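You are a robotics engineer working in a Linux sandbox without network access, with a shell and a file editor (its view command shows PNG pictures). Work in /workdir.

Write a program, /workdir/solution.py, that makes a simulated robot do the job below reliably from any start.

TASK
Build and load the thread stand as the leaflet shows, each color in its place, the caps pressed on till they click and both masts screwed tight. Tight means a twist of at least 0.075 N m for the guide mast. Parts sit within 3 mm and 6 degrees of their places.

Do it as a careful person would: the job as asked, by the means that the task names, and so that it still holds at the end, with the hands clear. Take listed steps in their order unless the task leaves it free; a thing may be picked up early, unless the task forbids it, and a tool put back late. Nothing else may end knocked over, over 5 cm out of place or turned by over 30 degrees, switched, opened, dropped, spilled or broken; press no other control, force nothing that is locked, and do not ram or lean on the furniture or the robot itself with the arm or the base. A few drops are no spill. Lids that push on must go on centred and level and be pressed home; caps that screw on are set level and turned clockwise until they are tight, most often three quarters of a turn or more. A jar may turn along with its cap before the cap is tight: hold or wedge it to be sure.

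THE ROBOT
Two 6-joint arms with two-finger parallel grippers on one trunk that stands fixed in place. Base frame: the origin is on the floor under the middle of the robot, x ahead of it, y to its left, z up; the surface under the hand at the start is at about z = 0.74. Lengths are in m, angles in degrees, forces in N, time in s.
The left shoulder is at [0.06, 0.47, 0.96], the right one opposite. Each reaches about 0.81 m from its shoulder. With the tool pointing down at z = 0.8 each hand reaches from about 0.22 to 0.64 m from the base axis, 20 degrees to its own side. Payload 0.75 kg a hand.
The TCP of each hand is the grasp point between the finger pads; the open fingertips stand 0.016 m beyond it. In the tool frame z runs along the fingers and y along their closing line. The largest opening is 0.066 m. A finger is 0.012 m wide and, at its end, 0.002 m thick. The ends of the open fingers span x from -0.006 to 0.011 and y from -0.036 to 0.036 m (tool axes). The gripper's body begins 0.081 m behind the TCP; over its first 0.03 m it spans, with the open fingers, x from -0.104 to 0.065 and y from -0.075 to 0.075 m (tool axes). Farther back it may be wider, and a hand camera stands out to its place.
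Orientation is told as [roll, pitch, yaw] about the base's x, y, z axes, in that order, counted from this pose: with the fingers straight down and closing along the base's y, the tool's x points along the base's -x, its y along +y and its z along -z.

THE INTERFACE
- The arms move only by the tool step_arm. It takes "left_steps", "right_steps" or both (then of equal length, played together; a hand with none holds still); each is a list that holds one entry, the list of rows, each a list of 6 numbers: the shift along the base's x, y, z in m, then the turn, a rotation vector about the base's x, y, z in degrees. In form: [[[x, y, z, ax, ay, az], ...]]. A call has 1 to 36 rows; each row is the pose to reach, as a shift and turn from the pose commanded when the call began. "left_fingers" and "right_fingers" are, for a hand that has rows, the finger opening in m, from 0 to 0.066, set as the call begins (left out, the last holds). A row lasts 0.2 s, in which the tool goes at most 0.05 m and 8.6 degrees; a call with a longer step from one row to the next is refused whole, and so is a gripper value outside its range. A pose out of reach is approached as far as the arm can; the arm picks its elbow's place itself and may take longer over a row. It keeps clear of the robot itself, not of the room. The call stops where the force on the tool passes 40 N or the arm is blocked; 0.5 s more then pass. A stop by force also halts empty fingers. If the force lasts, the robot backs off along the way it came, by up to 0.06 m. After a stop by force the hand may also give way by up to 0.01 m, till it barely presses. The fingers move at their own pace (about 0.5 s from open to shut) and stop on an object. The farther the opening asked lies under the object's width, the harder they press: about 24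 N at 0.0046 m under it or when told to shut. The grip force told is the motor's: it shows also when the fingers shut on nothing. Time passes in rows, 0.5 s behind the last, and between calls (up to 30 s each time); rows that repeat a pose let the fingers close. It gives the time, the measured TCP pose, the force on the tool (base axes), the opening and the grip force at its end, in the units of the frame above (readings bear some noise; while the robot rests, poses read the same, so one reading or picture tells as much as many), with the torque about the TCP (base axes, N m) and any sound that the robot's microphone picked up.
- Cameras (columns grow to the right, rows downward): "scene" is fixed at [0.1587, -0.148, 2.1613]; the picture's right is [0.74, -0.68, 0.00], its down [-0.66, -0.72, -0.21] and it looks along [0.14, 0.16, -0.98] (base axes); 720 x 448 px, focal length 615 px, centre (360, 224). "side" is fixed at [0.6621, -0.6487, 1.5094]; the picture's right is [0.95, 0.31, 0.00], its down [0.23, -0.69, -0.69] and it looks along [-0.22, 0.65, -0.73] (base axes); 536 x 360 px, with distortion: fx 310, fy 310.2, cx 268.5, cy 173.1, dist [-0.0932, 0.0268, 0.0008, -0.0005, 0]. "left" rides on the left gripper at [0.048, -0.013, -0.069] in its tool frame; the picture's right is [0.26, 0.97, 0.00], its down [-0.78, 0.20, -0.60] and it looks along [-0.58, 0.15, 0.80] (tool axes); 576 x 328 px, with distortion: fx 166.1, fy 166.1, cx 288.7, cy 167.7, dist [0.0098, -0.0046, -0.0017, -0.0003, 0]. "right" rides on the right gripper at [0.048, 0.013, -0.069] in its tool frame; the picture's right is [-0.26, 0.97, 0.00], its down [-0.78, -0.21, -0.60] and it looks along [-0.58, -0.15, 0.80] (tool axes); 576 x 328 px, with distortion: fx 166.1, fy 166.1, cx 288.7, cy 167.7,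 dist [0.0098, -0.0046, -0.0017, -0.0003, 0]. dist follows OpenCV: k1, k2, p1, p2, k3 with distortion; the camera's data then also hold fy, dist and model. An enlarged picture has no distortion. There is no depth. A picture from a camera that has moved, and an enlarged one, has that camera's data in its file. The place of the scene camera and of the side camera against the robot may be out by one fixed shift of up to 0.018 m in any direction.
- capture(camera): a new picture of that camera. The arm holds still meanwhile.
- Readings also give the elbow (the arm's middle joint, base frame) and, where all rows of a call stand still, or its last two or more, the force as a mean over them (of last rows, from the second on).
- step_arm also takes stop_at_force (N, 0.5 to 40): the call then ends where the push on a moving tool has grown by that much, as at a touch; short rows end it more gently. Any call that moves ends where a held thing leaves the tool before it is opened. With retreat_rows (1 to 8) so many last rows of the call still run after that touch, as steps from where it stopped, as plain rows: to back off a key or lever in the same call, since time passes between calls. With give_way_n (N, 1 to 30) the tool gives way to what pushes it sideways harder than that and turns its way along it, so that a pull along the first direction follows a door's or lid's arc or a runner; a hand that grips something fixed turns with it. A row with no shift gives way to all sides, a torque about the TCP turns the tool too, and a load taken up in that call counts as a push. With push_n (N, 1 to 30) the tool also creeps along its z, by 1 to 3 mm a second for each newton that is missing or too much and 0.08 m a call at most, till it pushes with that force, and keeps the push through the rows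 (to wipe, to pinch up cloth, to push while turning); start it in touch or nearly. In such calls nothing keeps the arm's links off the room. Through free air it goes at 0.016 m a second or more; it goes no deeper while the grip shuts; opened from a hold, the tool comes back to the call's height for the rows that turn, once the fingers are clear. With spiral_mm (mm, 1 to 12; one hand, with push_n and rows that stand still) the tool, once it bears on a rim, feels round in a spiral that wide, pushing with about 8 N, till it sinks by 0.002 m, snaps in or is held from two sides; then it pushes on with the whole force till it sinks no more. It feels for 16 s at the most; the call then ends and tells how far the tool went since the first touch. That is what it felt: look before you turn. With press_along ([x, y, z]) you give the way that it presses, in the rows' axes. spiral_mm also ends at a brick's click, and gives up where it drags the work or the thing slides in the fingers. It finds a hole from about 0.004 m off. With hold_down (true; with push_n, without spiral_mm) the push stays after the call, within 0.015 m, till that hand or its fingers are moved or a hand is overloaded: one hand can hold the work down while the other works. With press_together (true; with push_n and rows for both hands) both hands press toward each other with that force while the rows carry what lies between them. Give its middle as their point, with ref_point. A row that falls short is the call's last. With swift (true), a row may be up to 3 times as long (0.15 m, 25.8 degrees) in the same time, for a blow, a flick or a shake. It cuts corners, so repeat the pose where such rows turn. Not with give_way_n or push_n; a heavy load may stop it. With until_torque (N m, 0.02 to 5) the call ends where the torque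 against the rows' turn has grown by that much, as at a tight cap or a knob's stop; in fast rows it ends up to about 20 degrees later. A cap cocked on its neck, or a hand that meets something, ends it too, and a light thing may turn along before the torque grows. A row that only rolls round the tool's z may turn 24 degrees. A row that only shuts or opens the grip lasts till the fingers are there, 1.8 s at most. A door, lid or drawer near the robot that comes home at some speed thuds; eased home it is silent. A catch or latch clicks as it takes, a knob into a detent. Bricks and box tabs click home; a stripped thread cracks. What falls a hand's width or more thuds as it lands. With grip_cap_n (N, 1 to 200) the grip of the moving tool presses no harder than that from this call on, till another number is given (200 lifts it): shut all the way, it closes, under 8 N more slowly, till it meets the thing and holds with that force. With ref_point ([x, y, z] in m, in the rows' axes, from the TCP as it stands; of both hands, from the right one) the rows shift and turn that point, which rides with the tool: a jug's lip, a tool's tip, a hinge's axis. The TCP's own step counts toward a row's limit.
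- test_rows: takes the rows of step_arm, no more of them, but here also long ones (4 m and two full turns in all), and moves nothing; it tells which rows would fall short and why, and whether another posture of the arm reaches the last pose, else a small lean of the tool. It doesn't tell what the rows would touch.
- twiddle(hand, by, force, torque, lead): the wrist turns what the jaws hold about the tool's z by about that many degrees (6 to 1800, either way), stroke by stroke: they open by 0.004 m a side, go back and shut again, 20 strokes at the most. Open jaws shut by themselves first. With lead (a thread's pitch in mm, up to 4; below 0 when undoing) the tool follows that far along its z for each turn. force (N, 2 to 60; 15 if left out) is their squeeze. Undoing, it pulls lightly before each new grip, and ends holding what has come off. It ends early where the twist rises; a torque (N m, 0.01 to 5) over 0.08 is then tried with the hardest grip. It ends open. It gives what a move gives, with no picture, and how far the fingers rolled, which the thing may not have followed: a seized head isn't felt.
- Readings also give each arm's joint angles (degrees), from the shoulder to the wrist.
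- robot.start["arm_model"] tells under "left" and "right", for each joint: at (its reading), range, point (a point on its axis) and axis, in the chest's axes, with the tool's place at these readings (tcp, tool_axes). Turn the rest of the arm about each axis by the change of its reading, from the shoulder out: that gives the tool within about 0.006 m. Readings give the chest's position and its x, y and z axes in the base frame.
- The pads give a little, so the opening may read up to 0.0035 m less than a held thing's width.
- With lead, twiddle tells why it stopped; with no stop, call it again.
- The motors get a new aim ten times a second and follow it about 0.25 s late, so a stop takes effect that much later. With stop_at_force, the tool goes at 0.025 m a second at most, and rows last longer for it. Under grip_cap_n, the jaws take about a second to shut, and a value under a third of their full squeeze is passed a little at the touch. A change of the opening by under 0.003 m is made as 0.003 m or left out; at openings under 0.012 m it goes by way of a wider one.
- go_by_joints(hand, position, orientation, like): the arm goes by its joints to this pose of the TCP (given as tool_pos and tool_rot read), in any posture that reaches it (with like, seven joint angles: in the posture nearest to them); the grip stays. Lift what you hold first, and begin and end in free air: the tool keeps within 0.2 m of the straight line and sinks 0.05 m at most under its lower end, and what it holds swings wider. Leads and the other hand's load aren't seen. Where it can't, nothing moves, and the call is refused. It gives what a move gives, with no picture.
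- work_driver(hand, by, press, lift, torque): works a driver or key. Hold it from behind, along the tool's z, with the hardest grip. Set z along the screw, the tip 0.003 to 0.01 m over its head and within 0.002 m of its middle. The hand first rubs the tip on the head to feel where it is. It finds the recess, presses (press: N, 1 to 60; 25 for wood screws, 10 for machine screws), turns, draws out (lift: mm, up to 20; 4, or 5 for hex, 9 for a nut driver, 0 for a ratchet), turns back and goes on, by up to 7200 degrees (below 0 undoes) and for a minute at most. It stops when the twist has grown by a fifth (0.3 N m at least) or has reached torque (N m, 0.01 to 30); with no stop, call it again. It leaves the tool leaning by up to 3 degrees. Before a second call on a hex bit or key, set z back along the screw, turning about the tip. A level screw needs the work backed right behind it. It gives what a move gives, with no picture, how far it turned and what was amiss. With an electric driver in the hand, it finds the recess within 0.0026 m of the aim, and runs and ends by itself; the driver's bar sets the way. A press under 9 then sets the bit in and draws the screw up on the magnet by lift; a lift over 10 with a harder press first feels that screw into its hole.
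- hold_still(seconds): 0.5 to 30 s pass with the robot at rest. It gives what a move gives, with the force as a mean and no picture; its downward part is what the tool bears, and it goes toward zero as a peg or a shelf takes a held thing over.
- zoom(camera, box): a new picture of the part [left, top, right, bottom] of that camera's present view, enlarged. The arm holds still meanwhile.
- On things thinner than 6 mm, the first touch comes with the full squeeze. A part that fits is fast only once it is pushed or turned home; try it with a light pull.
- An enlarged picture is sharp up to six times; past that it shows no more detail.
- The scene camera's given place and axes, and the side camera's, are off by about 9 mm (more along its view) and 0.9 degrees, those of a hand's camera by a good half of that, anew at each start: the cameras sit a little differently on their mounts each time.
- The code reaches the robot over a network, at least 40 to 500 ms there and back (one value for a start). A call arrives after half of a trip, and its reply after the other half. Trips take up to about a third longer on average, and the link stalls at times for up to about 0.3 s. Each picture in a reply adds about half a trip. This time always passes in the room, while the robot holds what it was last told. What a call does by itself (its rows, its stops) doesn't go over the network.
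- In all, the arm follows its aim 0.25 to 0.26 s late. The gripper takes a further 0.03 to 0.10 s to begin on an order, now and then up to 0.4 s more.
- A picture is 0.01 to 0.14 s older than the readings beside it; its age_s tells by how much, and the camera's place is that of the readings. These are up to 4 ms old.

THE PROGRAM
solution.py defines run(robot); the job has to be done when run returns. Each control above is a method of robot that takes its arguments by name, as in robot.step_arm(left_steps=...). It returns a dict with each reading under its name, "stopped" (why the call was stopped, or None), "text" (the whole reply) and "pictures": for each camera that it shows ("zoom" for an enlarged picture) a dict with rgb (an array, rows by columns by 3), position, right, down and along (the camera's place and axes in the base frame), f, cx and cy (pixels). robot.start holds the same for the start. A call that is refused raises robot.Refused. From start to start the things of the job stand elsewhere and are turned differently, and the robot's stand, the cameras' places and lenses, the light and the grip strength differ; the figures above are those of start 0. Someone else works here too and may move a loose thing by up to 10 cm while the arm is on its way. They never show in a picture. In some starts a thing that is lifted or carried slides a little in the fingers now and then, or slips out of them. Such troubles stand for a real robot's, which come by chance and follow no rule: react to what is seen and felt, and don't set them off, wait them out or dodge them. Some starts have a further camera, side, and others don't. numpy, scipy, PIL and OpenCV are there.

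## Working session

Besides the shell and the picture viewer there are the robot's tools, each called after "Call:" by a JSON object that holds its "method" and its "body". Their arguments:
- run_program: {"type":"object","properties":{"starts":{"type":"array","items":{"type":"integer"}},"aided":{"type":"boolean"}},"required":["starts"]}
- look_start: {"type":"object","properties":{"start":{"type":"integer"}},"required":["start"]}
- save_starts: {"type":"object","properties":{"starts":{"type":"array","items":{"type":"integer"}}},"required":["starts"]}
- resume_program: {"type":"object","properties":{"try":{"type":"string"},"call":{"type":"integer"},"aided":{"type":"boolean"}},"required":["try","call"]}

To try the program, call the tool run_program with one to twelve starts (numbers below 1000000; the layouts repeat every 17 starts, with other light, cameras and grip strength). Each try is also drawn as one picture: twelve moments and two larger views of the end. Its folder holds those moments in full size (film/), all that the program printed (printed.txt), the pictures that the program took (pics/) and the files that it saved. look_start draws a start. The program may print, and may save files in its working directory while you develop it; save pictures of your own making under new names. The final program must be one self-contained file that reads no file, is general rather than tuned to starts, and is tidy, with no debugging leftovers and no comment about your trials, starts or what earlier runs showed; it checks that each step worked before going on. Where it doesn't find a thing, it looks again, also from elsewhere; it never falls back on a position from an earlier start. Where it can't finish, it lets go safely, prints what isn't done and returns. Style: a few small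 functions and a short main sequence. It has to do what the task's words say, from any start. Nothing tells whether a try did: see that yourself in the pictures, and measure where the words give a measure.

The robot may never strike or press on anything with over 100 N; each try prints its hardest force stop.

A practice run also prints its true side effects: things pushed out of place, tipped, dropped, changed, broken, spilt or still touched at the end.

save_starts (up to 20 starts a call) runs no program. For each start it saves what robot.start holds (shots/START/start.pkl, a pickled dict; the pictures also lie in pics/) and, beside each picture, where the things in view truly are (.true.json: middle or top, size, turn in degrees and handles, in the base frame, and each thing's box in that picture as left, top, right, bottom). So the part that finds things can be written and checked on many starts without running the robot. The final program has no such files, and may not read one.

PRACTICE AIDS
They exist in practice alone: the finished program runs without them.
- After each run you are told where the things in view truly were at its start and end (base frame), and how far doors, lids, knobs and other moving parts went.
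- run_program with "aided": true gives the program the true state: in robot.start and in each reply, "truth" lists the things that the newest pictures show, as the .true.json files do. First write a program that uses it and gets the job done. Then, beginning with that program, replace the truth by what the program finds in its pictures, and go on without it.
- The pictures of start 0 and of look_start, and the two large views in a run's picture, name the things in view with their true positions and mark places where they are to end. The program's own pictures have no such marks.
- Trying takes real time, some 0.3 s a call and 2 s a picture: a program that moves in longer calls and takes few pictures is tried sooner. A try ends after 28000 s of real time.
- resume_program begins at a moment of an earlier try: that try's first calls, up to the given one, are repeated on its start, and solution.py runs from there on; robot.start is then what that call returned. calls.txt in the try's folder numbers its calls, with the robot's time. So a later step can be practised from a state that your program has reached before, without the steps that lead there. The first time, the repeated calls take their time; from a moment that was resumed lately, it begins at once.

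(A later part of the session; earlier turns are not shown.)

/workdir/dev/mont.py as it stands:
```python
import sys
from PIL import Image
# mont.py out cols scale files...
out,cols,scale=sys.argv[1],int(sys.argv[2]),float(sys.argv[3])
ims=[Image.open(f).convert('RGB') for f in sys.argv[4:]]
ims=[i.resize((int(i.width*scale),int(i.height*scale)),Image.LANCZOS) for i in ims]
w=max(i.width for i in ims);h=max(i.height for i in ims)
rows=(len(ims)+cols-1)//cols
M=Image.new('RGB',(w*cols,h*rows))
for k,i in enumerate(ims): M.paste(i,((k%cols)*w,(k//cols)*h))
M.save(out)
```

Call:
{"method": "run_program", "body": {"starts": [57,65,67,68,69,70,71,72,73,75,76,77]}}

```text
start 57: the program ran to its end; ended at 455 s after 262 calls; force stops 1, the hardest at 40 N; side effects: ts long is still touched; picture: runs/037_start57/film.png
truly, at the start (base frame, m): thread stand base middle [0.471, -0.091, 0.759], turned -87.0 degrees; cone pin middle [0.443, -0.293, 0.791], turned -73.0 degrees; cone seat middle [0.333, 0.167, 0.756], turned -47.0 degrees; thread cone middle [0.715, 0.135, 0.775], turned -92.0 degrees; cone pin middle [0.458, -0.341, 0.791], turned -73.0 degrees; cone seat middle [0.314, 0.026, 0.756], turned -49.0 degrees; thread cone middle [0.565, 0.257, 0.775], turned -136.0 degrees; cone pin middle [0.472, -0.389, 0.791], turned -73.0 degrees; cone seat middle [0.489, 0.392, 0.756], turned 170.0 degrees; thread cone middle [0.352, 0.333, 0.775], turned -111.0 degrees; spool pin middle [0.403, -0.331, 0.784], turned -73.0 degrees; thread reel middle [0.634, 0.131, 0.765], turned -159.0 degrees; spool pin middle [0.417, -0.379, 0.784], turned -73.0 degrees; thread reel middle [0.357, -0.175, 0.765], turned -83.0 degrees; wound bobbin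 middle [0.296, -0.139, 0.746], turned -19.0 degrees; thread guide middle [0.604, -0.09, 0.756], turned -91.0 degrees
truly, at the end (base frame, m): thread stand base middle [0.471, -0.091, 0.759], turned -87.0 degrees; cone pin middle [0.502, -0.02, 0.793], turned -20.0 degrees; cone seat middle [0.333, 0.167, 0.756], turned -47.0 degrees; thread cone middle [0.715, 0.135, 0.775], turned -92.0 degrees; cone pin middle [0.06, -0.297, 1.051], turned -13.0 degrees; cone seat middle [0.314, 0.026, 0.756], turned -49.0 degrees; thread cone middle [0.565, 0.257, 0.775], turned -136.0 degrees; cone pin middle [0.472, -0.389, 0.791], turned -73.0 degrees; cone seat middle [0.489, 0.392, 0.756], turned 170.0 degrees; thread cone middle [0.352, 0.333, 0.775], turned -111.0 degrees; spool pin middle [0.403, -0.331, 0.784], turned -73.0 degrees; thread reel middle [0.634, 0.131, 0.765], turned -159.0 degrees; spool pin middle [0.417, -0.379, 0.784], turned -73.0 degrees; thread reel middle [0.357, -0.175, 0.765], turned -83.0 degrees; wound bobbin middle [0.296, -0.139, 0.746], turned -19.0 degrees; thread guide middle [0.604, -0.09, 0.756], turned -91.0 degrees
Trying again, as the right hand was stopped: stopped in row 17 (right hand): the force on the tool passed its
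Trying again, as no hand can bring the cone pin to its place.
Trying again, as no hand can bring the cone pin to its place.
Trying again, as no hand can bring the cone pin to its place.
Trying again, as no hand can bring the cone pin to its place.
Trying again, as no hand can bring the cone pin to its place.
Trying again, as no hand can bring the cone pin to its place.
Trying again, as no hand can bring the cone pin to its place.
Trying again, as no hand can bring the cone pin to its place.
Trying again, as no hand can bring the cone pin to its place.
Trying again, as no hand can bring the cone pin to its place.
Trying again, as no hand can bring the cone pin to its place.
Trying again, as no hand can bring the cone pin to its place.
Trying again, as no hand can bring the cone pin to its place.
Trying again, as no hand can bring the cone pin to its place.
Giving up, as the cone pin could not be put in its place. Not in place: guide, cap, cap, red cone, blue cone,
real time 643 s, cpu 85 s, calls 262

start 65: the program ran to its end; ended at 3054 s after 1989 calls; force stops 0; side effects: ts mast on the floor; picture: runs/037_start65/film.png
truly, at the start (base frame, m): thread stand base middle [0.509, -0.17, 0.759], turned -86.0 degrees; cone pin middle [0.55, -0.37, 0.791], turned -90.0 degrees; cone seat middle [0.515, 0.088, 0.756], turned -167.0 degrees; thread cone middle [0.579, 0.201, 0.775], turned 46.0 degrees; cone pin middle [0.55, -0.42, 0.791], turned -90.0 degrees; cone seat middle [0.382, 0.015, 0.756], turned 73.0 degrees; thread cone middle [0.622, 0.125, 0.775], turned 114.0 degrees; cone pin middle [0.55, -0.47, 0.791], turned -90.0 degrees; cone seat middle [0.402, 0.134, 0.756], turned 57.0 degrees; thread cone middle [0.397, 0.288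, 0.775], turned -129.0 degrees; spool pin middle [0.5, -0.395, 0.784], turned -90.0 degrees; thread reel middle [0.618, 0.021, 0.765], turned 77.0 degrees; spool pin middle [0.5, -0.445, 0.784], turned -90.0 degrees; thread reel middle [0.421, 0.205, 0.765], turned 20.0 degrees; wound bobbin middle [0.648, -0.374, 0.746], turned -146.0 degrees; thread guide middle [0.697, -0.132, 0.756], turned -99.0 degrees
truly, at the end (base frame, m): thread stand base middle [0.51, -0.17, 0.759], turned -86.0 degrees; cone pin middle [0.54, -0.098, 0.793], turned -38.0 degrees; cone seat middle [0.545, -0.167, 0.778], turned 150.0 degrees; thread cone middle [0.54, -0.098, 0.801], turned 24.0 degrees; cone pin middle [0.545, -0.167, 0.793], turned -43.0 degrees; cone seat middle [0.549, -0.237, 0.778], turned 31.0 degrees; thread cone middle [0.545, -0.167, 0.801], turned 71.0 degrees; cone pin middle [0.549, -0.237, 0.793], turned -51.0 degrees; cone seat middle [0.54, -0.098, 0.778], turned -6.0 degrees; thread cone middle [0.549, -0.236, 0.801], turned 178.0 degrees; spool pin middle [0.47, -0.103, 0.786], turned -66.0 degrees; thread reel middle [0.469, -0.103, 0.787], turned 62.0 degrees; spool pin middle [0.479, -0.242, 0.786], turned -68.0 degrees; thread reel middle [0.479, -0.242, 0.787], turned 13.0 degrees; wound bobbin middle [0.475, -0.172, 0.768], turned -137.0 degrees; thread guide middle [0.697, -0.132, 0.756], turned -99.0 degrees
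Trying again, as the red cone or its place is not where it was.
Trying again, as the red cone or its place is not where it was.
CK masts call 569
Trying again, as the mast does not sit in its place.
Trying again, as the mast is not where it was.
Trying again, as the mast was not found.
Trying again, as the mast was not found.
Trying again, as the mast was not found.
Trying again, as the mast was not found.
Trying again, as the mast was not found.
Trying again, as the mast was not found.
Trying again, as the mast was not found.
Trying again, as the mast was not found.
Trying again, as the mast was not found.
Trying again, as the mast is not where it was.
Trying again, as the mast was not found.
Trying again, as the mast was not found.
Trying again, as the mast was not found.
Giving up, as the mast could not be put in its place. Not in place: guide, mast, mast.
real time 4631 s, cpu 1063 s, calls 1989

start 67: the program ran to its end; ended at 796 s after 577 calls; force stops 0; side effects: none; picture: runs/037_start67/film.png
truly, at the start (base frame, m): thread stand base middle [0.525, -0.12, 0.759], turned -91.0 degrees; cone pin middle [0.553, -0.352, 0.791], turned -84.0 degrees; cone seat middle [0.384, 0.344, 0.756], turned -126.0 degrees; thread cone middle [0.583, 0.13, 0.775], turned -82.0 degrees; cone pin middle [0.559, -0.401, 0.791], turned -84.0 degrees; cone seat middle [0.335, 0.127, 0.756], turned 81.0 degrees; thread cone middle [0.513, 0.204, 0.775], turned 149.0 degrees; cone pin middle [0.564, -0.451, 0.791], turned -84.0 degrees; cone seat middle [0.428, 0.192, 0.756], turned 44.0 degrees; thread cone middle [0.405, 0.08, 0.775], turned 159.0 degrees; spool pin middle [0.506, -0.382, 0.784], turned -84.0 degrees; thread reel middle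 [0.558, 0.327, 0.765], turned -50.0 degrees; spool pin middle [0.512, -0.432, 0.784], turned -84.0 degrees; thread reel middle [0.398, -0.167, 0.765], turned 79.0 degrees; wound bobbin middle [0.419, -0.438, 0.746], turned -112.0 degrees; thread guide middle [0.66, -0.068, 0.756], turned -86.0 degrees
truly, at the end (base frame, m): thread stand base middle [0.525, -0.12, 0.759], turned -91.0 degrees; cone pin middle [0.56, -0.05, 0.793], turned -39.0 degrees; cone seat middle [0.56, -0.05, 0.778], turned -128.0 degrees; thread cone middle [0.571, 0.081, 0.775], turned -77.0 degrees; cone pin middle [0.56, -0.121, 0.793], turned -44.0 degrees; cone seat middle [0.558, -0.191, 0.778], turned 13.0 degrees; thread cone middle [0.559, -0.12, 0.801], turned 125.0 degrees; cone pin middle [0.558, -0.191, 0.793], turned -42.0 degrees; cone seat middle [0.56, -0.121, 0.778], turned -21.0 degrees; thread cone middle [0.557, -0.192, 0.801], turned 122.0 degrees; spool pin middle [0.506, -0.382, 0.784], turned -84.0 degrees; thread reel middle [0.558, 0.327, 0.765], turned -50.0 degrees; spool pin middle [0.511, -0.432, 0.784], turned -84.0 degrees; thread reel middle [0.398, -0.167, 0.765], turned 79.0 degrees; wound bobbin middle [0.419, -0.438, 0.746], turned -112.0 degrees; thread guide middle [0.66, -0.068, 0.756], turned -86.0 degrees
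Trying again, as the seat is not where it was.
Trying again, as the seat does not sit in its place.
Trying again, as the red cone or its place is not where it was.
Trying again, as the red cone or its place is not where it was.
Trying again, as the red cone or its place is not where it was.
Trying again, as the red cone or its place is not where it was.
Trying again, as the red cone or its place is not where it was.
Trying again, as the red cone or its place is not where it was.
Trying again, as the red cone or its place is not where it was.
Trying again, as the red cone or its place is not where it was.
Trying again, as the red cone or its place is not where it was.
Trying again, as the red cone or its place is not where it was.
Trying again, as the red cone or its place is not where it was.
Trying again, as the red cone or its place is not where it was.
Trying again, as the red cone or its place is not where it was.
Trying again, as the red cone or its place is not where it was.
Trying again, as the red cone or its place is not where it was.
Giving up, as the red cone could not be put in its place. Not in place: guide, cap, cap, red cone, green reel,
real time 1035 s, cpu 120 s, calls 577

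start 68: the program ran to its end; ended at 809 s after 425 calls; force stops 0; side effects: none; picture: runs/037_start68/film.png
truly, at the start (base frame, m): thread stand base middle [0.468, 0.061, 0.759], turned -84.0 degrees; cone pin middle [0.533, -0.159, 0.791], turned -104.0 degrees; cone seat middle [0.414, 0.306, 0.756], turned 6.0 degrees; thread cone middle [0.564, 0.338, 0.775], turned 146.0 degrees; cone pin middle [0.521, -0.208, 0.791], turned -104.0 degrees; cone seat middle [0.321, 0.059, 0.756], turned 83.0 degrees; thread cone middle [0.699, 0.26, 0.775], turned -1.0 degrees; cone pin middle [0.508, -0.256, 0.791], turned -104.0 degrees; cone seat middle [0.337, 0.381, 0.756], turned 1.0 degrees; thread cone middle [0.427, 0.394, 0.775], turned 168.0 degrees; spool pin middle [0.478, -0.171, 0.784], turned -104.0 degrees; thread reel middle [0.465, 0.493, 0.765], turned 62.0 degrees; spool pin middle [0.466, -0.22, 0.784], turned -104.0 degrees; thread reel middle [0.348, 0.48, 0.765], turned -20.0 degrees; wound bobbin middle [0.483, -0.37, 0.746], turned 80.0 degrees; thread guide middle [0.64, 0.045, 0.756], turned -89.0 degrees
truly, at the end (base frame, m): thread stand base middle [0.468, 0.061, 0.759], turned -84.0 degrees; cone pin middle [0.495, 0.134, 0.793], turned -59.0 degrees; cone seat middle [0.414, 0.306, 0.756], turned 6.0 degrees; thread cone middle [0.564, 0.338, 0.775], turned 146.0 degrees; cone pin middle [0.503, 0.065, 0.793], turned -39.0 degrees; cone seat middle [0.321, 0.059, 0.756], turned 83.0 degrees; thread cone middle [0.699, 0.26, 0.775], turned -1.0 degrees; cone pin middle [0.499, -0.017, 0.766], turned -40.0 degrees; cone seat middle [0.337, 0.381, 0.756], turned 1.0 degrees; thread cone middle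 [0.427, 0.394, 0.775], turned 168.0 degrees; spool pin middle [0.478, -0.172, 0.784], turned -104.0 degrees; thread reel middle [0.465, 0.493, 0.765], turned 62.0 degrees; spool pin middle [0.466, -0.22, 0.784], turned -104.0 degrees; thread reel middle [0.348, 0.48, 0.765], turned -20.0 degrees; wound bobbin middle [0.483, -0.37, 0.746], turned 80.0 degrees; thread guide middle [0.64, 0.045, 0.756], turned -89.0 degrees
Trying again, as the cone pin does not sit in its place.
Trying again, as no hand can bring the cone pin to its place.
Trying again, as no hand can bring the cone pin to its place.
Trying again, as no hand can bring the cone pin to its place.
Trying again, as no hand can bring the cone pin to its place.
Trying again, as no hand can bring the cone pin to its place.
Trying again, as no hand can bring the cone pin to its place.
Trying again, as no hand can bring the cone pin to its place.
Trying again, as no hand can bring the cone pin to its place.
Trying again, as no hand can bring the cone pin to its place.
Trying again, as no hand can bring the cone pin to its place.
Trying again, as no hand can bring the cone pin to its place.
Trying again, as no hand can bring the cone pin to its place.
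Trying again, as no hand can bring the cone pin to its place.
Trying again, as no hand can bring the cone pin to its place.
Giving up, as the cone pin could not be put in its place. Not in place: guide, cap, cap, blue cone, red cone,
real time 2918 s, cpu 1322 s, calls 425

start 69: the program ran to its end; ended at 130 s after 52 calls; force stops 0; side effects: none; picture: runs/037_start69/film.png
truly, at the start (base frame, m): thread stand base middle [0.468, -0.067, 0.759], turned -86.0 degrees; cone pin middle [0.537, -0.292, 0.791], turned -98.0 degrees; cone seat middle [0.313, -0.073, 0.756], turned 101.0 degrees; thread cone middle [0.563, 0.15, 0.775], turned -128.0 degrees; cone pin middle [0.53, -0.342, 0.791], turned -98.0 degrees; cone seat middle [0.519, 0.311, 0.756], turned -73.0 degrees; thread cone middle [0.392, 0.209, 0.775], turned -57.0 degrees; cone pin middle [0.523, -0.391, 0.791], turned -98.0 degrees; cone seat middle [0.352, 0.389, 0.756], turned 32.0 degrees; thread cone middle [0.701, -0.107, 0.775], turned -55.0 degrees; spool pin middle [0.484, -0.31, 0.784], turned -98.0 degrees; thread reel middle [0.307, 0.097, 0.765], turned 27.0 degrees; spool pin middle [0.477, -0.36, 0.784], turned -98.0 degrees; thread reel middle [0.334, 0.008, 0.765], turned -139.0 degrees; wound bobbin middle [0.405, -0.358, 0.746], turned -63.0 degrees; thread guide middle [0.604, -0.097, 0.756], turned -87.0 degrees
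truly, at the end (base frame, m): thread stand base middle [0.468, -0.067, 0.759], turned -86.0 degrees; cone pin middle [0.537, -0.292, 0.791], turned -98.0 degrees; cone seat middle [0.313, -0.073, 0.756], turned 101.0 degrees; thread cone middle [0.563, 0.15, 0.775], turned -128.0 degrees; cone pin middle [0.53, -0.342, 0.791], turned -98.0 degrees; cone seat middle [0.519, 0.311, 0.756], turned -73.0 degrees; thread cone middle [0.392, 0.209, 0.775], turned -57.0 degrees; cone pin middle [0.523, -0.391, 0.791], turned -98.0 degrees; cone seat middle [0.352, 0.389, 0.756], turned 32.0 degrees; thread cone middle [0.701, -0.107, 0.775], turned -55.0 degrees; spool pin middle [0.484, -0.31, 0.784], turned -98.0 degrees; thread reel middle [0.307, 0.097, 0.765], turned 27.0 degrees; spool pin middle [0.477, -0.36, 0.784], turned -98.0 degrees; thread reel middle [0.334, 0.008, 0.765], turned -139.0 degrees; wound bobbin middle [0.405, -0.358, 0.746], turned -63.0 degrees; thread guide middle [0.604, -0.097, 0.756], turned -87.0 degrees
Giving up, as the left camera does not find its fingers or the base. Not in place: guide, cap, cap, cone, cone
real time 190 s, cpu 28 s, calls 52

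start 70: the program ran to its end; ended at 470 s after 395 calls; force stops 0; side effects: ts long is still touched; picture: runs/037_start70/film.png
truly, at the start (base frame, m): thread stand base middle [0.465, 0.05, 0.759], turned -90.0 degrees; cone pin middle [0.5, -0.17, 0.791], turned -90.0 degrees; cone seat middle [0.32, 0.301, 0.756], turned 116.0 degrees; thread cone middle [0.62, 0.218, 0.775], turned -53.0 degrees; cone pin middle [0.5, -0.22, 0.791], turned -90.0 degrees; cone seat middle [0.418, 0.387, 0.756], turned 137.0 degrees; thread cone middle [0.592, 0.506, 0.775], turned -158.0 degrees; cone pin middle [0.5, -0.27, 0.791], turned -90.0 degrees; cone seat middle [0.407, 0.547, 0.756], turned -122.0 degrees; thread cone middle [0.45, 0.292, 0.775], turned -114.0 degrees; spool pin middle [0.45, -0.195, 0.784], turned -90.0 degrees; thread reel middle [0.318, 0.201, 0.765], turned 161.0 degrees; spool pin middle [0.45, -0.245, 0.784], turned -90.0 degrees; thread reel middle [0.305, 0.106, 0.765], turned 148.0 degrees; wound bobbin middle [0.594, -0.254, 0.746], turned -88.0 degrees; thread guide middle [0.602, -0.007, 0.756], turned -86.0 degrees
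truly, at the end (base frame, m): thread stand base middle [0.46, 0.046, 0.759], turned -92.0 degrees; cone pin middle [0.497, 0.114, 0.793], turned -53.0 degrees; cone seat middle [0.32, 0.301, 0.756], turned 116.0 degrees; thread cone middle [0.62, 0.218, 0.775], turned -53.0 degrees; cone pin middle [0.495, 0.044, 0.793], turned 3.0 degrees; cone seat middle [0.418, 0.387, 0.756], turned 137.0 degrees; thread cone middle [0.592, 0.506, 0.775], turned -158.0 degrees; cone pin middle [0.042, -0.281, 1.029], turned -3.0 degrees; cone seat middle [0.407, 0.547, 0.756], turned -122.0 degrees; thread cone middle [0.45, 0.292, 0.775], turned -114.0 degrees; spool pin middle [0.45, -0.195, 0.784], turned -90.0 degrees; thread reel middle [0.318, 0.201, 0.765], turned 161.0 degrees; spool pin middle [0.45, -0.245, 0.784], turned -90.0 degrees; thread reel middle [0.305, 0.106, 0.765], turned 148.0 degrees; wound bobbin middle [0.594, -0.254, 0.746], turned -88.0 degrees; thread guide middle [0.602, -0.007, 0.756], turned -86.0 degrees
Trying again, as the cone pin does not go in.
Trying again, as the cone pin does not go in.
Trying again, as no hand can bring the cone pin to its place.
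Trying again, as no hand can bring the cone pin to its place.
Trying again, as no hand can bring the cone pin to its place.
Trying again, as no hand can bring the cone pin to its place.
Trying again, as no hand can bring the cone pin to its place.
Trying again, as no hand can bring the cone pin to its place.
Trying again, as no hand can bring the cone pin to its place.
Trying again, as no hand can bring the cone pin to its place.
Trying again, as no hand can bring the cone pin to its place.
Trying again, as no hand can bring the cone pin to its place.
Trying again, as no hand can bring the cone pin to its place.
Trying again, as no hand can bring the cone pin to its place.
Trying again, as no hand can bring the cone pin to its place.
Giving up, as the cone pin could not be put in its place. Not in place: guide, cap, cap, red cone, blue cone,
real time 806 s, cpu 117 s, calls 395

start 71: the program ran to its end; ended at 465 s after 403 calls; force stops 0; side effects: none; picture: runs/037_start71/film.png
truly, at the start (base frame, m): thread stand base middle [0.473, -0.047, 0.759], turned -90.0 degrees; cone pin middle [0.49, -0.255, 0.791], turned -91.0 degrees; cone seat middle [0.433, 0.23, 0.756], turned 53.0 degrees; thread cone middle [0.36, -0.009, 0.775], turned 11.0 degrees; cone pin middle [0.489, -0.305, 0.791], turned -91.0 degrees; cone seat middle [0.388, 0.34, 0.756], turned -22.0 degrees; thread cone middle [0.582, 0.299, 0.775], turned 3.0 degrees; cone pin middle [0.489, -0.355, 0.791], turned -91.0 degrees; cone seat middle [0.309, 0.239, 0.756], turned -41.0 degrees; thread cone middle [0.46, 0.435, 0.775], turned 47.0 degrees; spool pin middle [0.44, -0.28, 0.784], turned -91.0 degrees; thread reel middle [0.515, 0.296, 0.765], turned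 -108.0 degrees; spool pin middle [0.439, -0.33, 0.784], turned -91.0 degrees; thread reel middle [0.343, 0.165, 0.765], turned 139.0 degrees; wound bobbin middle [0.317, -0.355, 0.746], turned -176.0 degrees; thread guide middle [0.616, -0.02, 0.756], turned -78.0 degrees
truly, at the end (base frame, m): thread stand base middle [0.472, -0.048, 0.759], turned -90.0 degrees; cone pin middle [0.507, 0.022, 0.793], turned 0.0 degrees; cone seat middle [0.433, 0.23, 0.756], turned 53.0 degrees; thread cone middle [0.36, -0.009, 0.775], turned 11.0 degrees; cone pin middle [0.51, -0.046, 0.793], turned -108.0 degrees; cone seat middle [0.388, 0.34, 0.756], turned -22.0 degrees; thread cone middle [0.582, 0.299, 0.775], turned 3.0 degrees; cone pin middle [0.489, -0.355, 0.791], turned -91.0 degrees; cone seat middle [0.309, 0.239, 0.756], turned -41.0 degrees; thread cone middle [0.46, 0.435, 0.775], turned 47.0 degrees; spool pin middle [0.44, -0.28, 0.784], turned -91.0 degrees; thread reel middle [0.515, 0.296, 0.765], turned -108.0 degrees; spool pin middle [0.439, -0.33, 0.784], turned -91.0 degrees; thread reel middle [0.343, 0.165, 0.765], turned 139.0 degrees; wound bobbin middle [0.317, -0.355, 0.746], turned -176.0 degrees; thread guide middle [0.616, -0.02, 0.756], turned -78.0 degrees
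Trying again, as the cone pin does not go in.
Trying again, as the right hand was stopped: stopped in row 6 (right hand): the held thing left the tool; the
Trying again, as no hand can bring the cone pin to its place.
Trying again, as no hand can bring the cone pin to its place.
Trying again, as no hand can bring the cone pin to its place.
Trying again, as no hand can bring the cone pin to its place.
Trying again, as no hand can bring the cone pin to its place.
Trying again, as no hand can bring the cone pin to its place.
Trying again, as no hand can bring the cone pin to its place.
Trying again, as no hand can bring the cone pin to its place.
Trying again, as no hand can bring the cone pin to its place.
Trying again, as no hand can bring the cone pin to its place.
Trying again, as no hand can bring the cone pin to its place.
Trying again, as no hand can bring the cone pin to its place.
Trying again, as no hand can bring the cone pin to its place.
Giving up, as the cone pin could not be put in its place. Not in place: guide, cap, cap, red cone, blue cone,
real time 728 s, cpu 127 s, calls 403

start 72: the program ran to its end; ended at 1473 s after 799 calls; force stops 1, the hardest at 62 N; side effects: none; picture: runs/037_start72/film.png
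truly, at the start (base frame, m): thread stand base middle [0.475, -0.008, 0.759], turned 89.0 degrees; cone pin middle [0.503, -0.231, 0.791], turned -95.0 degrees; cone seat middle [0.324, -0.126, 0.756], turned 158.0 degrees; thread cone middle [0.35, 0.432, 0.775], turned -129.0 degrees; cone pin middle [0.498, -0.28, 0.791], turned -95.0 degrees; cone seat middle [0.56, 0.476, 0.756], turned -155.0 degrees; thread cone middle [0.515, 0.274, 0.775], turned -5.0 degrees; cone pin middle [0.494, -0.33, 0.791], turned -95.0 degrees; cone seat middle [0.302, 0.201, 0.756], turned -23.0 degrees; thread cone middle [0.386, 0.29, 0.775], turned -9.0 degrees; spool pin middle [0.451, -0.251, 0.784], turned -95.0 degrees; thread reel middle [0.581, 0.391, 0.765], turned -177.0 degrees; spool pin middle [0.447, -0.301, 0.784], turned -95.0 degrees; thread reel middle [0.584, 0.18, 0.765], turned -104.0 degrees; wound bobbin middle [0.675, -0.215, 0.746], turned 77.0 degrees; thread guide middle [0.617, -0.019, 0.756], turned -80.0 degrees
truly, at the end (base frame, m): thread stand base middle [0.47, -0.01, 0.759], turned 88.0 degrees; cone pin middle [0.438, 0.061, 0.793], turned -40.0 degrees; cone seat middle [0.433, -0.079, 0.778], turned 162.0 degrees; thread cone middle [0.433, -0.079, 0.801], turned -166.0 degrees; cone pin middle [0.435, -0.009, 0.793], turned -29.0 degrees; cone seat middle [0.438, 0.061, 0.778], turned 164.0 degrees; thread cone middle [0.435, -0.01, 0.801], turned -65.0 degrees; cone pin middle [0.433, -0.079, 0.793], turned -63.0 degrees; cone seat middle [0.435, -0.009, 0.778], turned 91.0 degrees; thread cone middle [0.437, 0.061, 0.801], turned -35.0 degrees; spool pin middle [0.507, 0.058, 0.786], turned -18.0 degrees; thread reel middle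 [0.502, -0.082, 0.787], turned 97.0 degrees; spool pin middle [0.502, -0.082, 0.786], turned -103.0 degrees; thread reel middle [0.507, 0.058, 0.787], turned -100.0 degrees; wound bobbin middle [0.505, -0.012, 0.768], turned 89.0 degrees; thread guide middle [0.435, -0.008, 0.927], turned -92.0 degrees
CK masts call 457
Trying again, as the mast or its place is not where it was.
CK guide call 775
real time 2433 s, cpu 161 s, calls 799

start 73: the program ran to its end; ended at 2339 s after 1177 calls; force stops 0; side effects: none; picture: runs/037_start73/film.png
truly, at the start (base frame, m): thread stand base middle [0.47, -0.112, 0.759], turned -90.0 degrees; cone pin middle [0.49, -0.344, 0.791], turned -92.0 degrees; cone seat middle [0.389, 0.142, 0.756], turned -122.0 degrees; thread cone middle [0.651, 0.109, 0.775], turned 107.0 degrees; cone pin middle [0.489, -0.394, 0.791], turned -92.0 degrees; cone seat middle [0.351, 0.22, 0.756], turned 94.0 degrees; thread cone middle [0.499, 0.18, 0.775], turned 117.0 degrees; cone pin middle [0.487, -0.444, 0.791], turned -92.0 degrees; cone seat middle [0.565, 0.304, 0.756], turned 52.0 degrees; thread cone middle [0.467, 0.095, 0.775], turned 151.0 degrees; spool pin middle [0.44, -0.367, 0.784], turned -92.0 degrees; thread reel middle [0.312, 0.357, 0.765], turned 6.0 degrees; spool pin middle [0.438, -0.417, 0.784], turned -92.0 degrees; thread reel middle [0.615, 0.206, 0.765], turned 52.0 degrees; wound bobbin middle [0.686, -0.35, 0.746], turned 55.0 degrees; thread guide middle [0.616, -0.084, 0.756], turned -105.0 degrees
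truly, at the end (base frame, m): thread stand base middle [0.362, -0.254, 0.759], turned -72.0 degrees; cone pin middle [0.371, -0.178, 0.793], turned -26.0 degrees; cone seat middle [0.389, 0.142, 0.756], turned -122.0 degrees; thread cone middle [0.651, 0.109, 0.775], turned 107.0 degrees; cone pin middle [0.493, -0.448, 0.791], turned -72.0 degrees; cone seat middle [0.351, 0.22, 0.756], turned 94.0 degrees; thread cone middle [0.499, 0.18, 0.775], turned 117.0 degrees; cone pin middle [0.508, -0.496, 0.791], turned -72.0 degrees; cone seat middle [0.565, 0.304, 0.756], turned 52.0 degrees; thread cone middle [0.467, 0.095, 0.775], turned 151.0 degrees; spool pin middle [0.437, -0.44, 0.784], turned -72.0 degrees; thread reel middle [0.312, 0.357, 0.765], turned 6.0 degrees; spool pin middle [0.452, -0.487, 0.784], turned -72.0 degrees; thread reel middle [0.615, 0.206, 0.765], turned 52.0 degrees; wound bobbin middle [0.686, -0.35, 0.746], turned 55.0 degrees; thread guide middle [0.616, -0.084, 0.756], turned -105.0 degrees
  return _methods._mean(a, axis=axis, dtype=dtype,
  ret = um.true_divide(
solution.py:955: RuntimeWarning: invalid value encountered in cast
  self.cues = {name: np.uint8(np.clip(2 * strength, 0, 64)) for name, strength in colours.items()}
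Trying again, as the cone pin does not go in.
Trying again, as the cone pin was not found.
Trying again, as no hand can bring the cone pin to its place.
Trying again, as the cone pin was not found.
Trying again, as the fingers missed the cone pin.
Trying again, as the cone pin is not where it was.
Trying again, as no hand can bring the cone pin to its place.
Trying again, as the cone pin is not where it was.
Trying again, as the fingers missed the cone pin.
Trying again, as the cone pin is not where it was.
Trying again, as the cone pin is not where it was.
Trying again, as no hand can bring the cone pin to its place.
Trying again, as no hand can bring the cone pin to its place.
Trying again, as the fingers missed the cone pin.
Trying again, as no hand can bring the cone pin to its place.
Giving up, as the cone pin could not be put in its place. Not in place: guide, cap, cap, blue cone, red cone,
real time 4901 s, cpu 1815 s, calls 1177

start 75: the program ran to its end; ended at 837 s after 344 calls; force stops 1, the hardest at 40 N; side effects: none; picture: runs/037_start75/film.png
truly, at the start (base frame, m): thread stand base middle [0.47, 0.039, 0.759], turned -96.0 degrees; cone pin middle [0.535, -0.167, 0.791], turned -83.0 degrees; cone seat middle [0.619, 0.351, 0.756], turned 0.0 degrees; thread cone middle [0.314, 0.063, 0.775], turned -85.0 degrees; cone pin middle [0.541, -0.217, 0.791], turned -83.0 degrees; cone seat middle [0.385, 0.331, 0.756], turned -37.0 degrees; thread cone middle [0.338, 0.203, 0.775], turned -59.0 degrees; cone pin middle [0.547, -0.266, 0.791], turned -83.0 degrees; cone seat middle [0.352, 0.477, 0.756], turned 51.0 degrees; thread cone middle [0.527, 0.265, 0.775], turned 176.0 degrees; spool pin middle [0.489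, -0.198, 0.784], turned -83.0 degrees; thread reel middle [0.709, 0.215, 0.765], turned 89.0 degrees; spool pin middle [0.495, -0.248, 0.784], turned -83.0 degrees; thread reel middle [0.624, 0.242, 0.765], turned 55.0 degrees; wound bobbin middle [0.454, -0.425, 0.746], turned 140.0 degrees; thread guide middle [0.641, -0.033, 0.756], turned -100.0 degrees
truly, at the end (base frame, m): thread stand base middle [0.47, 0.039, 0.759], turned -96.0 degrees; cone pin middle [0.307, -0.328, 0.744], turned -31.0 degrees; cone seat middle [0.619, 0.351, 0.756], turned 0.0 degrees; thread cone middle [0.314, 0.063, 0.775], turned -85.0 degrees; cone pin middle [0.541, -0.216, 0.791], turned -83.0 degrees; cone seat middle [0.385, 0.331, 0.756], turned -37.0 degrees; thread cone middle [0.338, 0.203, 0.775], turned -59.0 degrees; cone pin middle [0.547, -0.266, 0.791], turned -83.0 degrees; cone seat middle [0.352, 0.477, 0.756], turned 51.0 degrees; thread cone middle [0.527, 0.265, 0.775], turned 176.0 degrees; spool pin middle [0.488, -0.198, 0.784], turned -83.0 degrees; thread reel middle [0.709, 0.215, 0.765], turned 89.0 degrees; spool pin middle [0.494, -0.248, 0.784], turned -83.0 degrees; thread reel middle [0.624, 0.242, 0.765], turned 55.0 degrees; wound bobbin middle [0.454, -0.425, 0.746], turned 140.0 degrees; thread guide middle [0.641, -0.033, 0.756], turned -100.0 degrees
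Trying again, as the cone pin does not go in.
Trying again, as the right hand was stopped: stopped in row 5 (right hand): the force on the tool passed its l
Trying again, as no hand can bring the cone pin to its place.
Trying again, as no hand can bring the cone pin to its place.
Trying again, as no hand can bring the cone pin to its place.
Trying again, as no hand can bring the cone pin to its place.
Trying again, as no hand can bring the cone pin to its place.
Trying again, as no hand can bring the cone pin to its place.
Trying again, as no hand can bring the cone pin to its place.
Trying again, as no hand can bring the cone pin to its place.
Trying again, as no hand can bring the cone pin to its place.
Trying again, as no hand can bring the cone pin to its place.
Trying again, as no hand can bring the cone pin to its place.
Trying again, as no hand can bring the cone pin to its place.
Trying again, as no hand can bring the cone pin to its place.
Giving up, as the cone pin could not be put in its place. Not in place: guide, cap, cap, red cone, blue cone,
real time 6592 s, cpu 4439 s, calls 344

start 76: the program ran to its end; ended at 1083 s after 666 calls; force stops 0; side effects: none; picture: runs/037_start76/film.png
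truly, at the start (base frame, m): thread stand base middle [0.475, -0.112, 0.759], turned -89.0 degrees; cone pin middle [0.504, -0.313, 0.791], turned -91.0 degrees; cone seat middle [0.322, 0.061, 0.756], turned -141.0 degrees; thread cone middle [0.347, -0.083, 0.775], turned 138.0 degrees; cone pin middle [0.503, -0.363, 0.791], turned -91.0 degrees; cone seat middle [0.405, 0.36, 0.756], turned 118.0 degrees; thread cone middle [0.429, 0.118, 0.775], turned 162.0 degrees; cone pin middle [0.502, -0.413, 0.791], turned -91.0 degrees; cone seat middle [0.354, 0.14, 0.756], turned 63.0 degrees; thread cone middle [0.308, 0.265, 0.775], turned -35.0 degrees; spool pin middle [0.454, -0.337, 0.784], turned -91.0 degrees; thread reel middle [0.542, 0.247, 0.765], turned -25.0 degrees; spool pin middle [0.453, -0.387, 0.784], turned -91.0 degrees; thread reel middle [0.518, 0.093, 0.765], turned -133.0 degrees; wound bobbin middle [0.46, -0.469, 0.746], turned 147.0 degrees; thread guide middle [0.598, -0.085, 0.756], turned -92.0 degrees
truly, at the end (base frame, m): thread stand base middle [0.475, -0.112, 0.759], turned -89.0 degrees; cone pin middle [0.509, -0.042, 0.793], turned -45.0 degrees; cone seat middle [0.511, -0.181, 0.778], turned -180.0 degrees; thread cone middle [0.509, -0.042, 0.801], turned -121.0 degrees; cone pin middle [0.51, -0.112, 0.793], turned -46.0 degrees; cone seat middle [0.509, -0.042, 0.778], turned 100.0 degrees; thread cone middle [0.511, -0.112, 0.801], turned 91.0 degrees; cone pin middle [0.511, -0.181, 0.793], turned -60.0 degrees; cone seat middle [0.51, -0.112, 0.778], turned 7.0 degrees; thread cone middle [0.512, -0.182, 0.801], turned -81.0 degrees; spool pin middle [0.438, -0.043, 0.786], turned -58.0 degrees; thread reel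 middle [0.438, -0.043, 0.787], turned -55.0 degrees; spool pin middle [0.441, -0.183, 0.786], turned -68.0 degrees; thread reel middle [0.441, -0.182, 0.787], turned -130.0 degrees; wound bobbin middle [0.46, -0.469, 0.746], turned 147.0 degrees; thread guide middle [0.598, -0.085, 0.756], turned -92.0 degrees
Trying again, as the cap is not where it was.
Trying again, as the cap is not where it was.
Trying again, as the cap is not where it was.
Trying again, as the cap is not where it was.
Trying again, as the cap is not where it was.
Trying again, as the cap is not where it was.
Trying again, as the cap is not where it was.
Trying again, as the cap is not where it was.
Trying again, as the cap is not where it was.
Trying again, as the cap is not where it was.
Trying again, as the cap is not where it was.
Trying again, as the cap is not where it was.
Trying again, as the cap is not where it was.
Trying again, as the cap is not where it was.
Trying again, as the cap is not where it was.
Trying again, as the cap is not where it was.
Giving up, as the cap could not be put in its place. Not in place: guide, cap, mast, mast, bobbin.
real time 1399 s, cpu 194 s, calls 666

start 77: the program ran to its end; ended at 4415 s after 3515 calls; force stops 0; side effects: none; picture: runs/037_start77/film.png
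truly, at the start (base frame, m): thread stand base middle [0.476, -0.072, 0.759], turned -93.0 degrees; cone pin middle [0.5, -0.27, 0.791], turned -90.0 degrees; cone seat middle [0.374, 0.132, 0.756], turned 113.0 degrees; thread cone middle [0.512, 0.202, 0.775], turned 17.0 degrees; cone pin middle [0.5, -0.32, 0.791], turned -90.0 degrees; cone seat middle [0.338, 0.296, 0.756], turned 121.0 degrees; thread cone middle [0.359, 0.38, 0.775], turned 17.0 degrees; cone pin middle [0.5, -0.37, 0.791], turned -90.0 degrees; cone seat middle [0.63, 0.296, 0.756], turned -163.0 degrees; thread cone middle [0.422, 0.225, 0.775], turned -41.0 degrees; spool pin middle [0.45, -0.295, 0.784], turned -90.0 degrees; thread reel middle [0.323, 0.201, 0.765], turned 3.0 degrees; spool pin middle [0.45, -0.345, 0.784], turned -90.0 degrees; thread reel middle [0.45, 0.314, 0.765], turned 121.0 degrees; wound bobbin middle [0.334, -0.292, 0.746], turned 152.0 degrees; thread guide middle [0.62, -0.111, 0.756], turned -94.0 degrees
truly, at the end (base frame, m): thread stand base middle [0.476, -0.072, 0.759], turned -93.0 degrees; cone pin middle [0.515, -0.004, 0.793], turned -39.0 degrees; cone seat middle [0.507, -0.145, 0.778], turned 65.0 degrees; thread cone middle [0.515, -0.003, 0.801], turned 44.0 degrees; cone pin middle [0.511, -0.074, 0.793], turned -48.0 degrees; cone seat middle [0.515, -0.004, 0.778], turned 22.0 degrees; thread cone middle [0.512, -0.075, 0.801], turned -54.0 degrees; cone pin middle [0.507, -0.144, 0.793], turned 103.0 degrees; cone seat middle [0.512, -0.075, 0.778], turned 162.0 degrees; thread cone middle [0.507, -0.146, 0.801], turned -39.0 degrees; spool pin middle [0.45, -0.295, 0.784], turned -90.0 degrees; thread reel middle [0.323,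 0.201, 0.765], turned 3.0 degrees; spool pin middle [0.45, -0.345, 0.784], turned -90.0 degrees; thread reel middle [0.45, 0.314, 0.765], turned 121.0 degrees; wound bobbin middle [0.334, -0.292, 0.746], turned 152.0 degrees; thread guide middle [0.62, -0.111, 0.756], turned -94.0 degrees
  return _methods._mean(a, axis=axis, dtype=dtype,
  ret = um.true_divide(
solution.py:955: RuntimeWarning: invalid value encountered in cast
  self.cues = {name: np.uint8(np.clip(2 * strength, 0, 64)) for name, strength in colours.items()}
Trying again, as the cone pin does not go in.
Trying again, as the cone pin or its place is not where it was.
Trying again, as the cone pin or its place is not where it was.
Trying again, as the cone pin or its place is not where it was.
Trying again, as the cone pin or its place is not where it was.
Trying again, as the cone pin does not sit in its place.
Trying again, as the left hand was stopped: stopped in row 1 (left hand): the held thing left the tool; the co
Trying again, as the left hand was stopped: stopped in row 12 (left hand): the held thing left the tool; the c
Trying again, as the red cone was not found.
Trying again, as the red cone was not found.
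Trying again, as the red cone was not found.
Trying again, as the red cone was not found.
Trying again, as the red cone was not found.
Trying again, as the red cone was not found.
Trying again, as the red cone was not found.
Trying again, as the red cone was not found.
Trying again, as the red cone was not found.
Trying again, as the red cone was not found.
Trying again, as the red cone was not found.
Trying again, as the red cone was not found.
Trying again, as the red cone was not found.
Trying again, as the red cone was not found.
Giving up, as the red cone could not be put in its place. Not in place: guide, cap, cap, red cone, green reel,
real time 5539 s, cpu 1134 s, calls 3515
```

```bash
cd /workdir; cp -r src /tmp/src_bak2; f=runs/037_start70/trace.txt; grep -n "== leg\|Trying" $f | head -12; awk '/== leg/{n++} n>=3 && n<=4' $f | cut -c1-170 | head -70
```

```text
45:#36 == leg cone pin right cost 4.8 goal  t75
52:#47 == leg cone pin right cost 5.6 goal held t93
70:#62 == leg cone pin right cost 1.4 goal  t107
76:#70 == leg cone pin right cost 0.4 goal held t121
94:#83 == leg cone pin right cost 0.6 goal  t135
100:#91 == leg cone pin right cost 0.4 goal held t147
182:Trying again, as the cone pin does not go in.
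200:#161 == leg cone pin right cost 0.3 goal held t212
295:Trying again, as the cone pin does not go in.
313:Trying again, as no hand can bring the cone pin to its place.
331:Trying again, as no hand can bring the cone pin to its place.
349:Trying again, as no hand can bring the cone pin to its place.
#62 == leg cone pin right cost 1.4 goal  t107
   see 46 #64 r cone_pin n85 sh 0.94 sur 1.3 d[0.2 -1.5 -2.1] r[-0.4 -0.1 -0.0]
   see 47 #66 r cone_pin n81 sh 0.89 sur 1.1 d[-0.2 -0.3 -0.7] r[1.4 1.2 -0.0]
#67 at [-0.7 -0.0 -2.8]
#68 grip cone pin 6.2
   see 48 #70 r cone_pin n79 sh 0.83 sur 1.1 d[-1.4 1.3 0.3] r[1.3 1.1 0.0]
#70 == leg cone pin right cost 0.4 goal held t121
   see 49 #72 r base n96 sh 0.80 sur 0.3 d[0.1 -0.2 0.2] r[0.0 -0.0 -0.0]
   see 50 #73 r base n108 sh 0.79 sur 0.7 d[0.1 -0.0 0.0] r[0.0 0.0 -0.1]
   see 51 #73 r cone_pin n64 sh 0.68 sur 0.9 d[0.1 -0.2 0.1] r[0.4 0.5 -1.0]
   see 52 #75 r base n125 sh 0.79 sur 0.3 d[-0.2 -0.4 0.1] r[-0.0 0.0 0.0]
   see 53 #76 r base n142 sh 0.74 sur 6.8 d[0.1 -0.5 1.8] r[0.0 -0.1 -0.1]
   see 54 #76 r cone_pin n64 sh 0.63 sur 0.6 d[-0.3 0.1 0.1] r[0.4 0.5 -0.5]
#76 over [-0.6 0.0 23.8]
#77 read [0.5 0.2 -0.4] [-1.1 -1.0 4.6]
   see 55 #78 r base n146 sh 0.84 sur 1.2 d[-0.3 -0.4 0.6] r[-0.0 0.0 -0.0]
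   see 56 #79 r base n159 sh 0.84 sur 0.9 d[-0.1 -0.1 0.2] r[-0.0 0.0 0.0]
   see 57 #79 r cone_pin n51 sh 0.52 sur 0.4 d[-0.8 0.6 0.1] r[0.6 0.8 -0.3]
   see 58 #79 r cone_pin n50 sh 0.58 sur 0.3 d[-0.5 0.3 0.2] r[0.6 0.7 -0.2]
#79 seen [0.7 0.3 -0.7] entry 13
   see 59 #82 r base n117 sh 0.83 sur 0.5 d[-0.1 0.2 -0.2] r[-0.1 -0.0 -0.1]
   see 60 #83 r base n134 sh 0.85 sur 0.8 d[0.0 0.2 -0.1] r[-0.0 -0.0 -0.0]
   see 61 #83 r cone_pin n82 sh 0.60 sur 0.8 d[-0.1 -0.1 -0.5] r[1.0 1.2 0.0]
#83 left cone pin [0.1 -0.1 -0.2] tilt [0.4 0.6]
```

```bash
cd /workdir; f=runs/037_start70/trace.txt; sed -n 94,150p $f | cut -c1-150
```

```text
#83 == leg cone pin right cost 0.6 goal  t135
   see 62 #85 r cone_pin n99 sh 0.69 sur 0.4 d[0.1 -0.6 -0.3] r[-0.3 0.2 0.0]
   see 63 #87 r cone_pin n94 sh 0.82 sur 0.3 d[-0.1 -0.0 -0.4] r[-0.1 0.5 0.0]
#88 at [-0.2 0.5 -0.5]
#89 grip cone pin 6.4
   see 64 #91 r cone_pin n87 sh 0.60 sur 0.8 d[-0.2 -0.2 3.4] r[0.1 0.1 -0.0] MOVED 8
#91 == leg cone pin right cost 0.4 goal held t147
   see 65 #93 r base n205 sh 0.74 sur 0.5 d[0.2 -0.8 -0.0] r[-0.1 -0.1 0.1]
   see 66 #94 r base n199 sh 0.73 sur 1.0 d[0.0 -0.1 0.3] r[0.0 -0.0 0.0]
   see 67 #94 r cone_pin n62 sh 0.68 sur 0.8 d[0.7 0.2 -1.0] r[-0.2 0.6 0.0]
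   see 68 #96 r base n206 sh 0.76 sur 0.3 d[-0.3 -0.4 0.1] r[0.0 0.0 0.0]
   see 69 #97 r base n202 sh 0.73 sur 0.8 d[-0.1 -0.2 0.2] r[0.0 0.0 -0.0]
   see 70 #97 r cone_pin n66 sh 0.53 sur 1.1 d[0.0 -0.0 1.5] r[-0.7 1.6 0.1] MOVED 12
#97 over [2.4 1.0 28.3]
   see 71 #99 r base n204 sh 0.74 sur 0.3 d[-0.4 0.1 0.1] r[0.0 -0.0 0.0]
   see 72 #100 r base n202 sh 0.73 sur 0.7 d[0.0 -0.0 0.1] r[0.0 -0.0 -0.0]
   see 73 #100 r cone_pin n60 sh 0.59 sur 0.5 d[0.1 0.0 0.1] r[0.2 -0.1 -2.1]
#100 over [3.2 1.4 28.3]
   see 74 #102 r base n202 sh 0.78 sur 0.9 d[0.6 -0.5 0.5] r[0.0 -0.1 0.0]
   see 75 #103 r base n199 sh 0.73 sur 0.6 d[-0.0 -0.2 0.2] r[0.0 -0.0 -0.0]
   see 76 #103 r cone_pin n58 sh 0.59 sur 1.2 d[-2.3 -1.1 4.4] r[-1.1 2.3 -0.2] MOVED 52
#103 over [3.9 2.8 32.5]
#104 read [8.0 8.3 24.0] [2.3 3.2 20.7]
   see 77 #105 r base n194 sh 0.72 sur 1.1 d[-0.2 -0.3 0.6] r[-0.1 -0.1 0.0]
   see 78 #106 r base n195 sh 0.72 sur 1.2 d[-0.1 -0.4 0.4] r[-0.1 -0.0 0.0]
   see 79 #106 r cone_pin n62 sh 0.55 sur 2.2 d[-6.2 -3.0 2.0] r[-2.8 5.7 1.1] MOVED 23
#106 seen [4.3 3.7 25.3] entry 13
   see 80 #109 r base n197 sh 0.75 sur 0.5 d[-0.3 -0.3 0.2] r[-0.1 -0.0 -0.2]
   see 81 #110 r base n198 sh 0.71 sur 1.0 d[-0.1 -0.3 0.2] r[-0.0 0.0 -0.1]
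   see 82 #110 r cone_pin n59 sh 0.53 sur 1.8 d[-1.3 -0.5 -8.5] r[-1.0 2.5 -0.3] MOVED 190
#110 over [-1.1 -1.3 15.8]
   see 83 #112 r base n183 sh 0.75 sur 0.5 d[0.1 0.0 0.0] r[-0.0 -0.1 -0.2]
   see 84 #113 r base n192 sh 0.73 sur 1.4 d[-0.1 -0.1 -0.0] r[-0.1 0.0 -0.1]
   see 85 #113 r cone_pin n53 sh 0.61 sur 1.2 d[1.5 0.7 -4.1] r[0.8 -0.8 -2.7] MOVED 39
#113 over [0.3 0.4 11.5]
#114 read [5.0 4.2 12.0] [-8.5 -7.8 10.9]
   see 86 #115 r base n186 sh 0.75 sur 1.0 d[0.4 -0.4 0.5] r[-0.0 -0.1 0.0]
   see 87 #116 r base n196 sh 0.72 sur 1.4 d[-0.2 -0.4 0.3] r[-0.1 0.1 -0.0]
   see 88 #116 r cone_pin n61 sh 0.47 sur 0.9 d[-1.4 -0.8 3.9] r[-0.4 0.5 0.6] MOVED 28
   see 89 #116 r cone_pin n49 sh 0.56 sur 0.8 d[-0.3 -0.2 16.0] r[0.2 -0.5 0.5] MOVED 26
#116 seen [3.4 3.2 28.3] entry 13
   see 90 #119 r base n194 sh 0.74 sur 0.6 d[-0.8 -0.2 0.3] r[-0.0 -0.0 -0.4]
   see 91 #120 r base n193 sh 0.68 sur 2.1 d[-0.3 -0.4 0.3] r[0.0 -0.0 -0.2]
   see 92 #120 r cone_pin n50 sh 0.60 sur 0.7 d[1.4 0.8 1.6] r[0.4 -0.7 -0.3]
#120 over [1.3 0.6 29.8]
#121 read [8.5 8.6 25.0] [-7.8 -6.9 18.4]
   see 93 #122 r base n193 sh 0.72 sur 1.4 d[0.0 -0.8 0.4] r[-0.1 -0.1 -0.3]
   see 94 #123 r base n192 sh 0.71 sur 2.0 d[-0.2 -0.6 0.4] r[-0.0 -0.1 -0.1]
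   see 95 #123 r cone_pin n56 sh 0.50 sur 1.6 d[-4.3 -2.4 1.5] r[-1.5 2.7 0.0] MOVED 11
   see 96 #123 r cone_pin n55 sh 0.48 sur 0.5 d[-3.6 -2.1 1.5] r[-1.0 1.8 0.2] MOVED 8
#123 seen [8.5 8.9 24.9] entry 13
   see 97 #126 r base n197 sh 0.74 sur 1.0 d[-1.6 -1.5 -0.0] r[-0.1 -0.1 -0.6] MOVED 7
   see 98 #127 r base n193 sh 0.71 sur 0.9 d[-0.1 -0.1 -0.0] r[-0.1 -0.0 -0.0]
   see 99 #127 r cone_pin n53 sh 0.52 sur 1.0 d[-0.7 -0.4 1.4] r[0.6 -1.0 0.0] MOVED 4
   see 100 #127 r cone_pin n56 sh 0.54 sur 0.4 d[-0.2 -0.2 -0.5] r[1.1 -2.1 0.2]
#127 over [1.3 1.1 23.3]
   see 101 #129 r base n195 sh 0.73 sur 0.6 d[0.2 0.2 0.4] r[0.0 -0.0 0.0]
```

```bash
cd /workdir; d=runs/037_start70; python dev/mont.py /tmp/m.png 3 1 $d/see_0062.jpg $d/see_0063.jpg $d/see_0064.jpg $d/see_0067.jpg $d/see_0070.jpg $d/see_0073.jpg $d/see_0076.jpg $d/see_0079.jpg $d/see_0082.jpg
```

```text
(no output)
```

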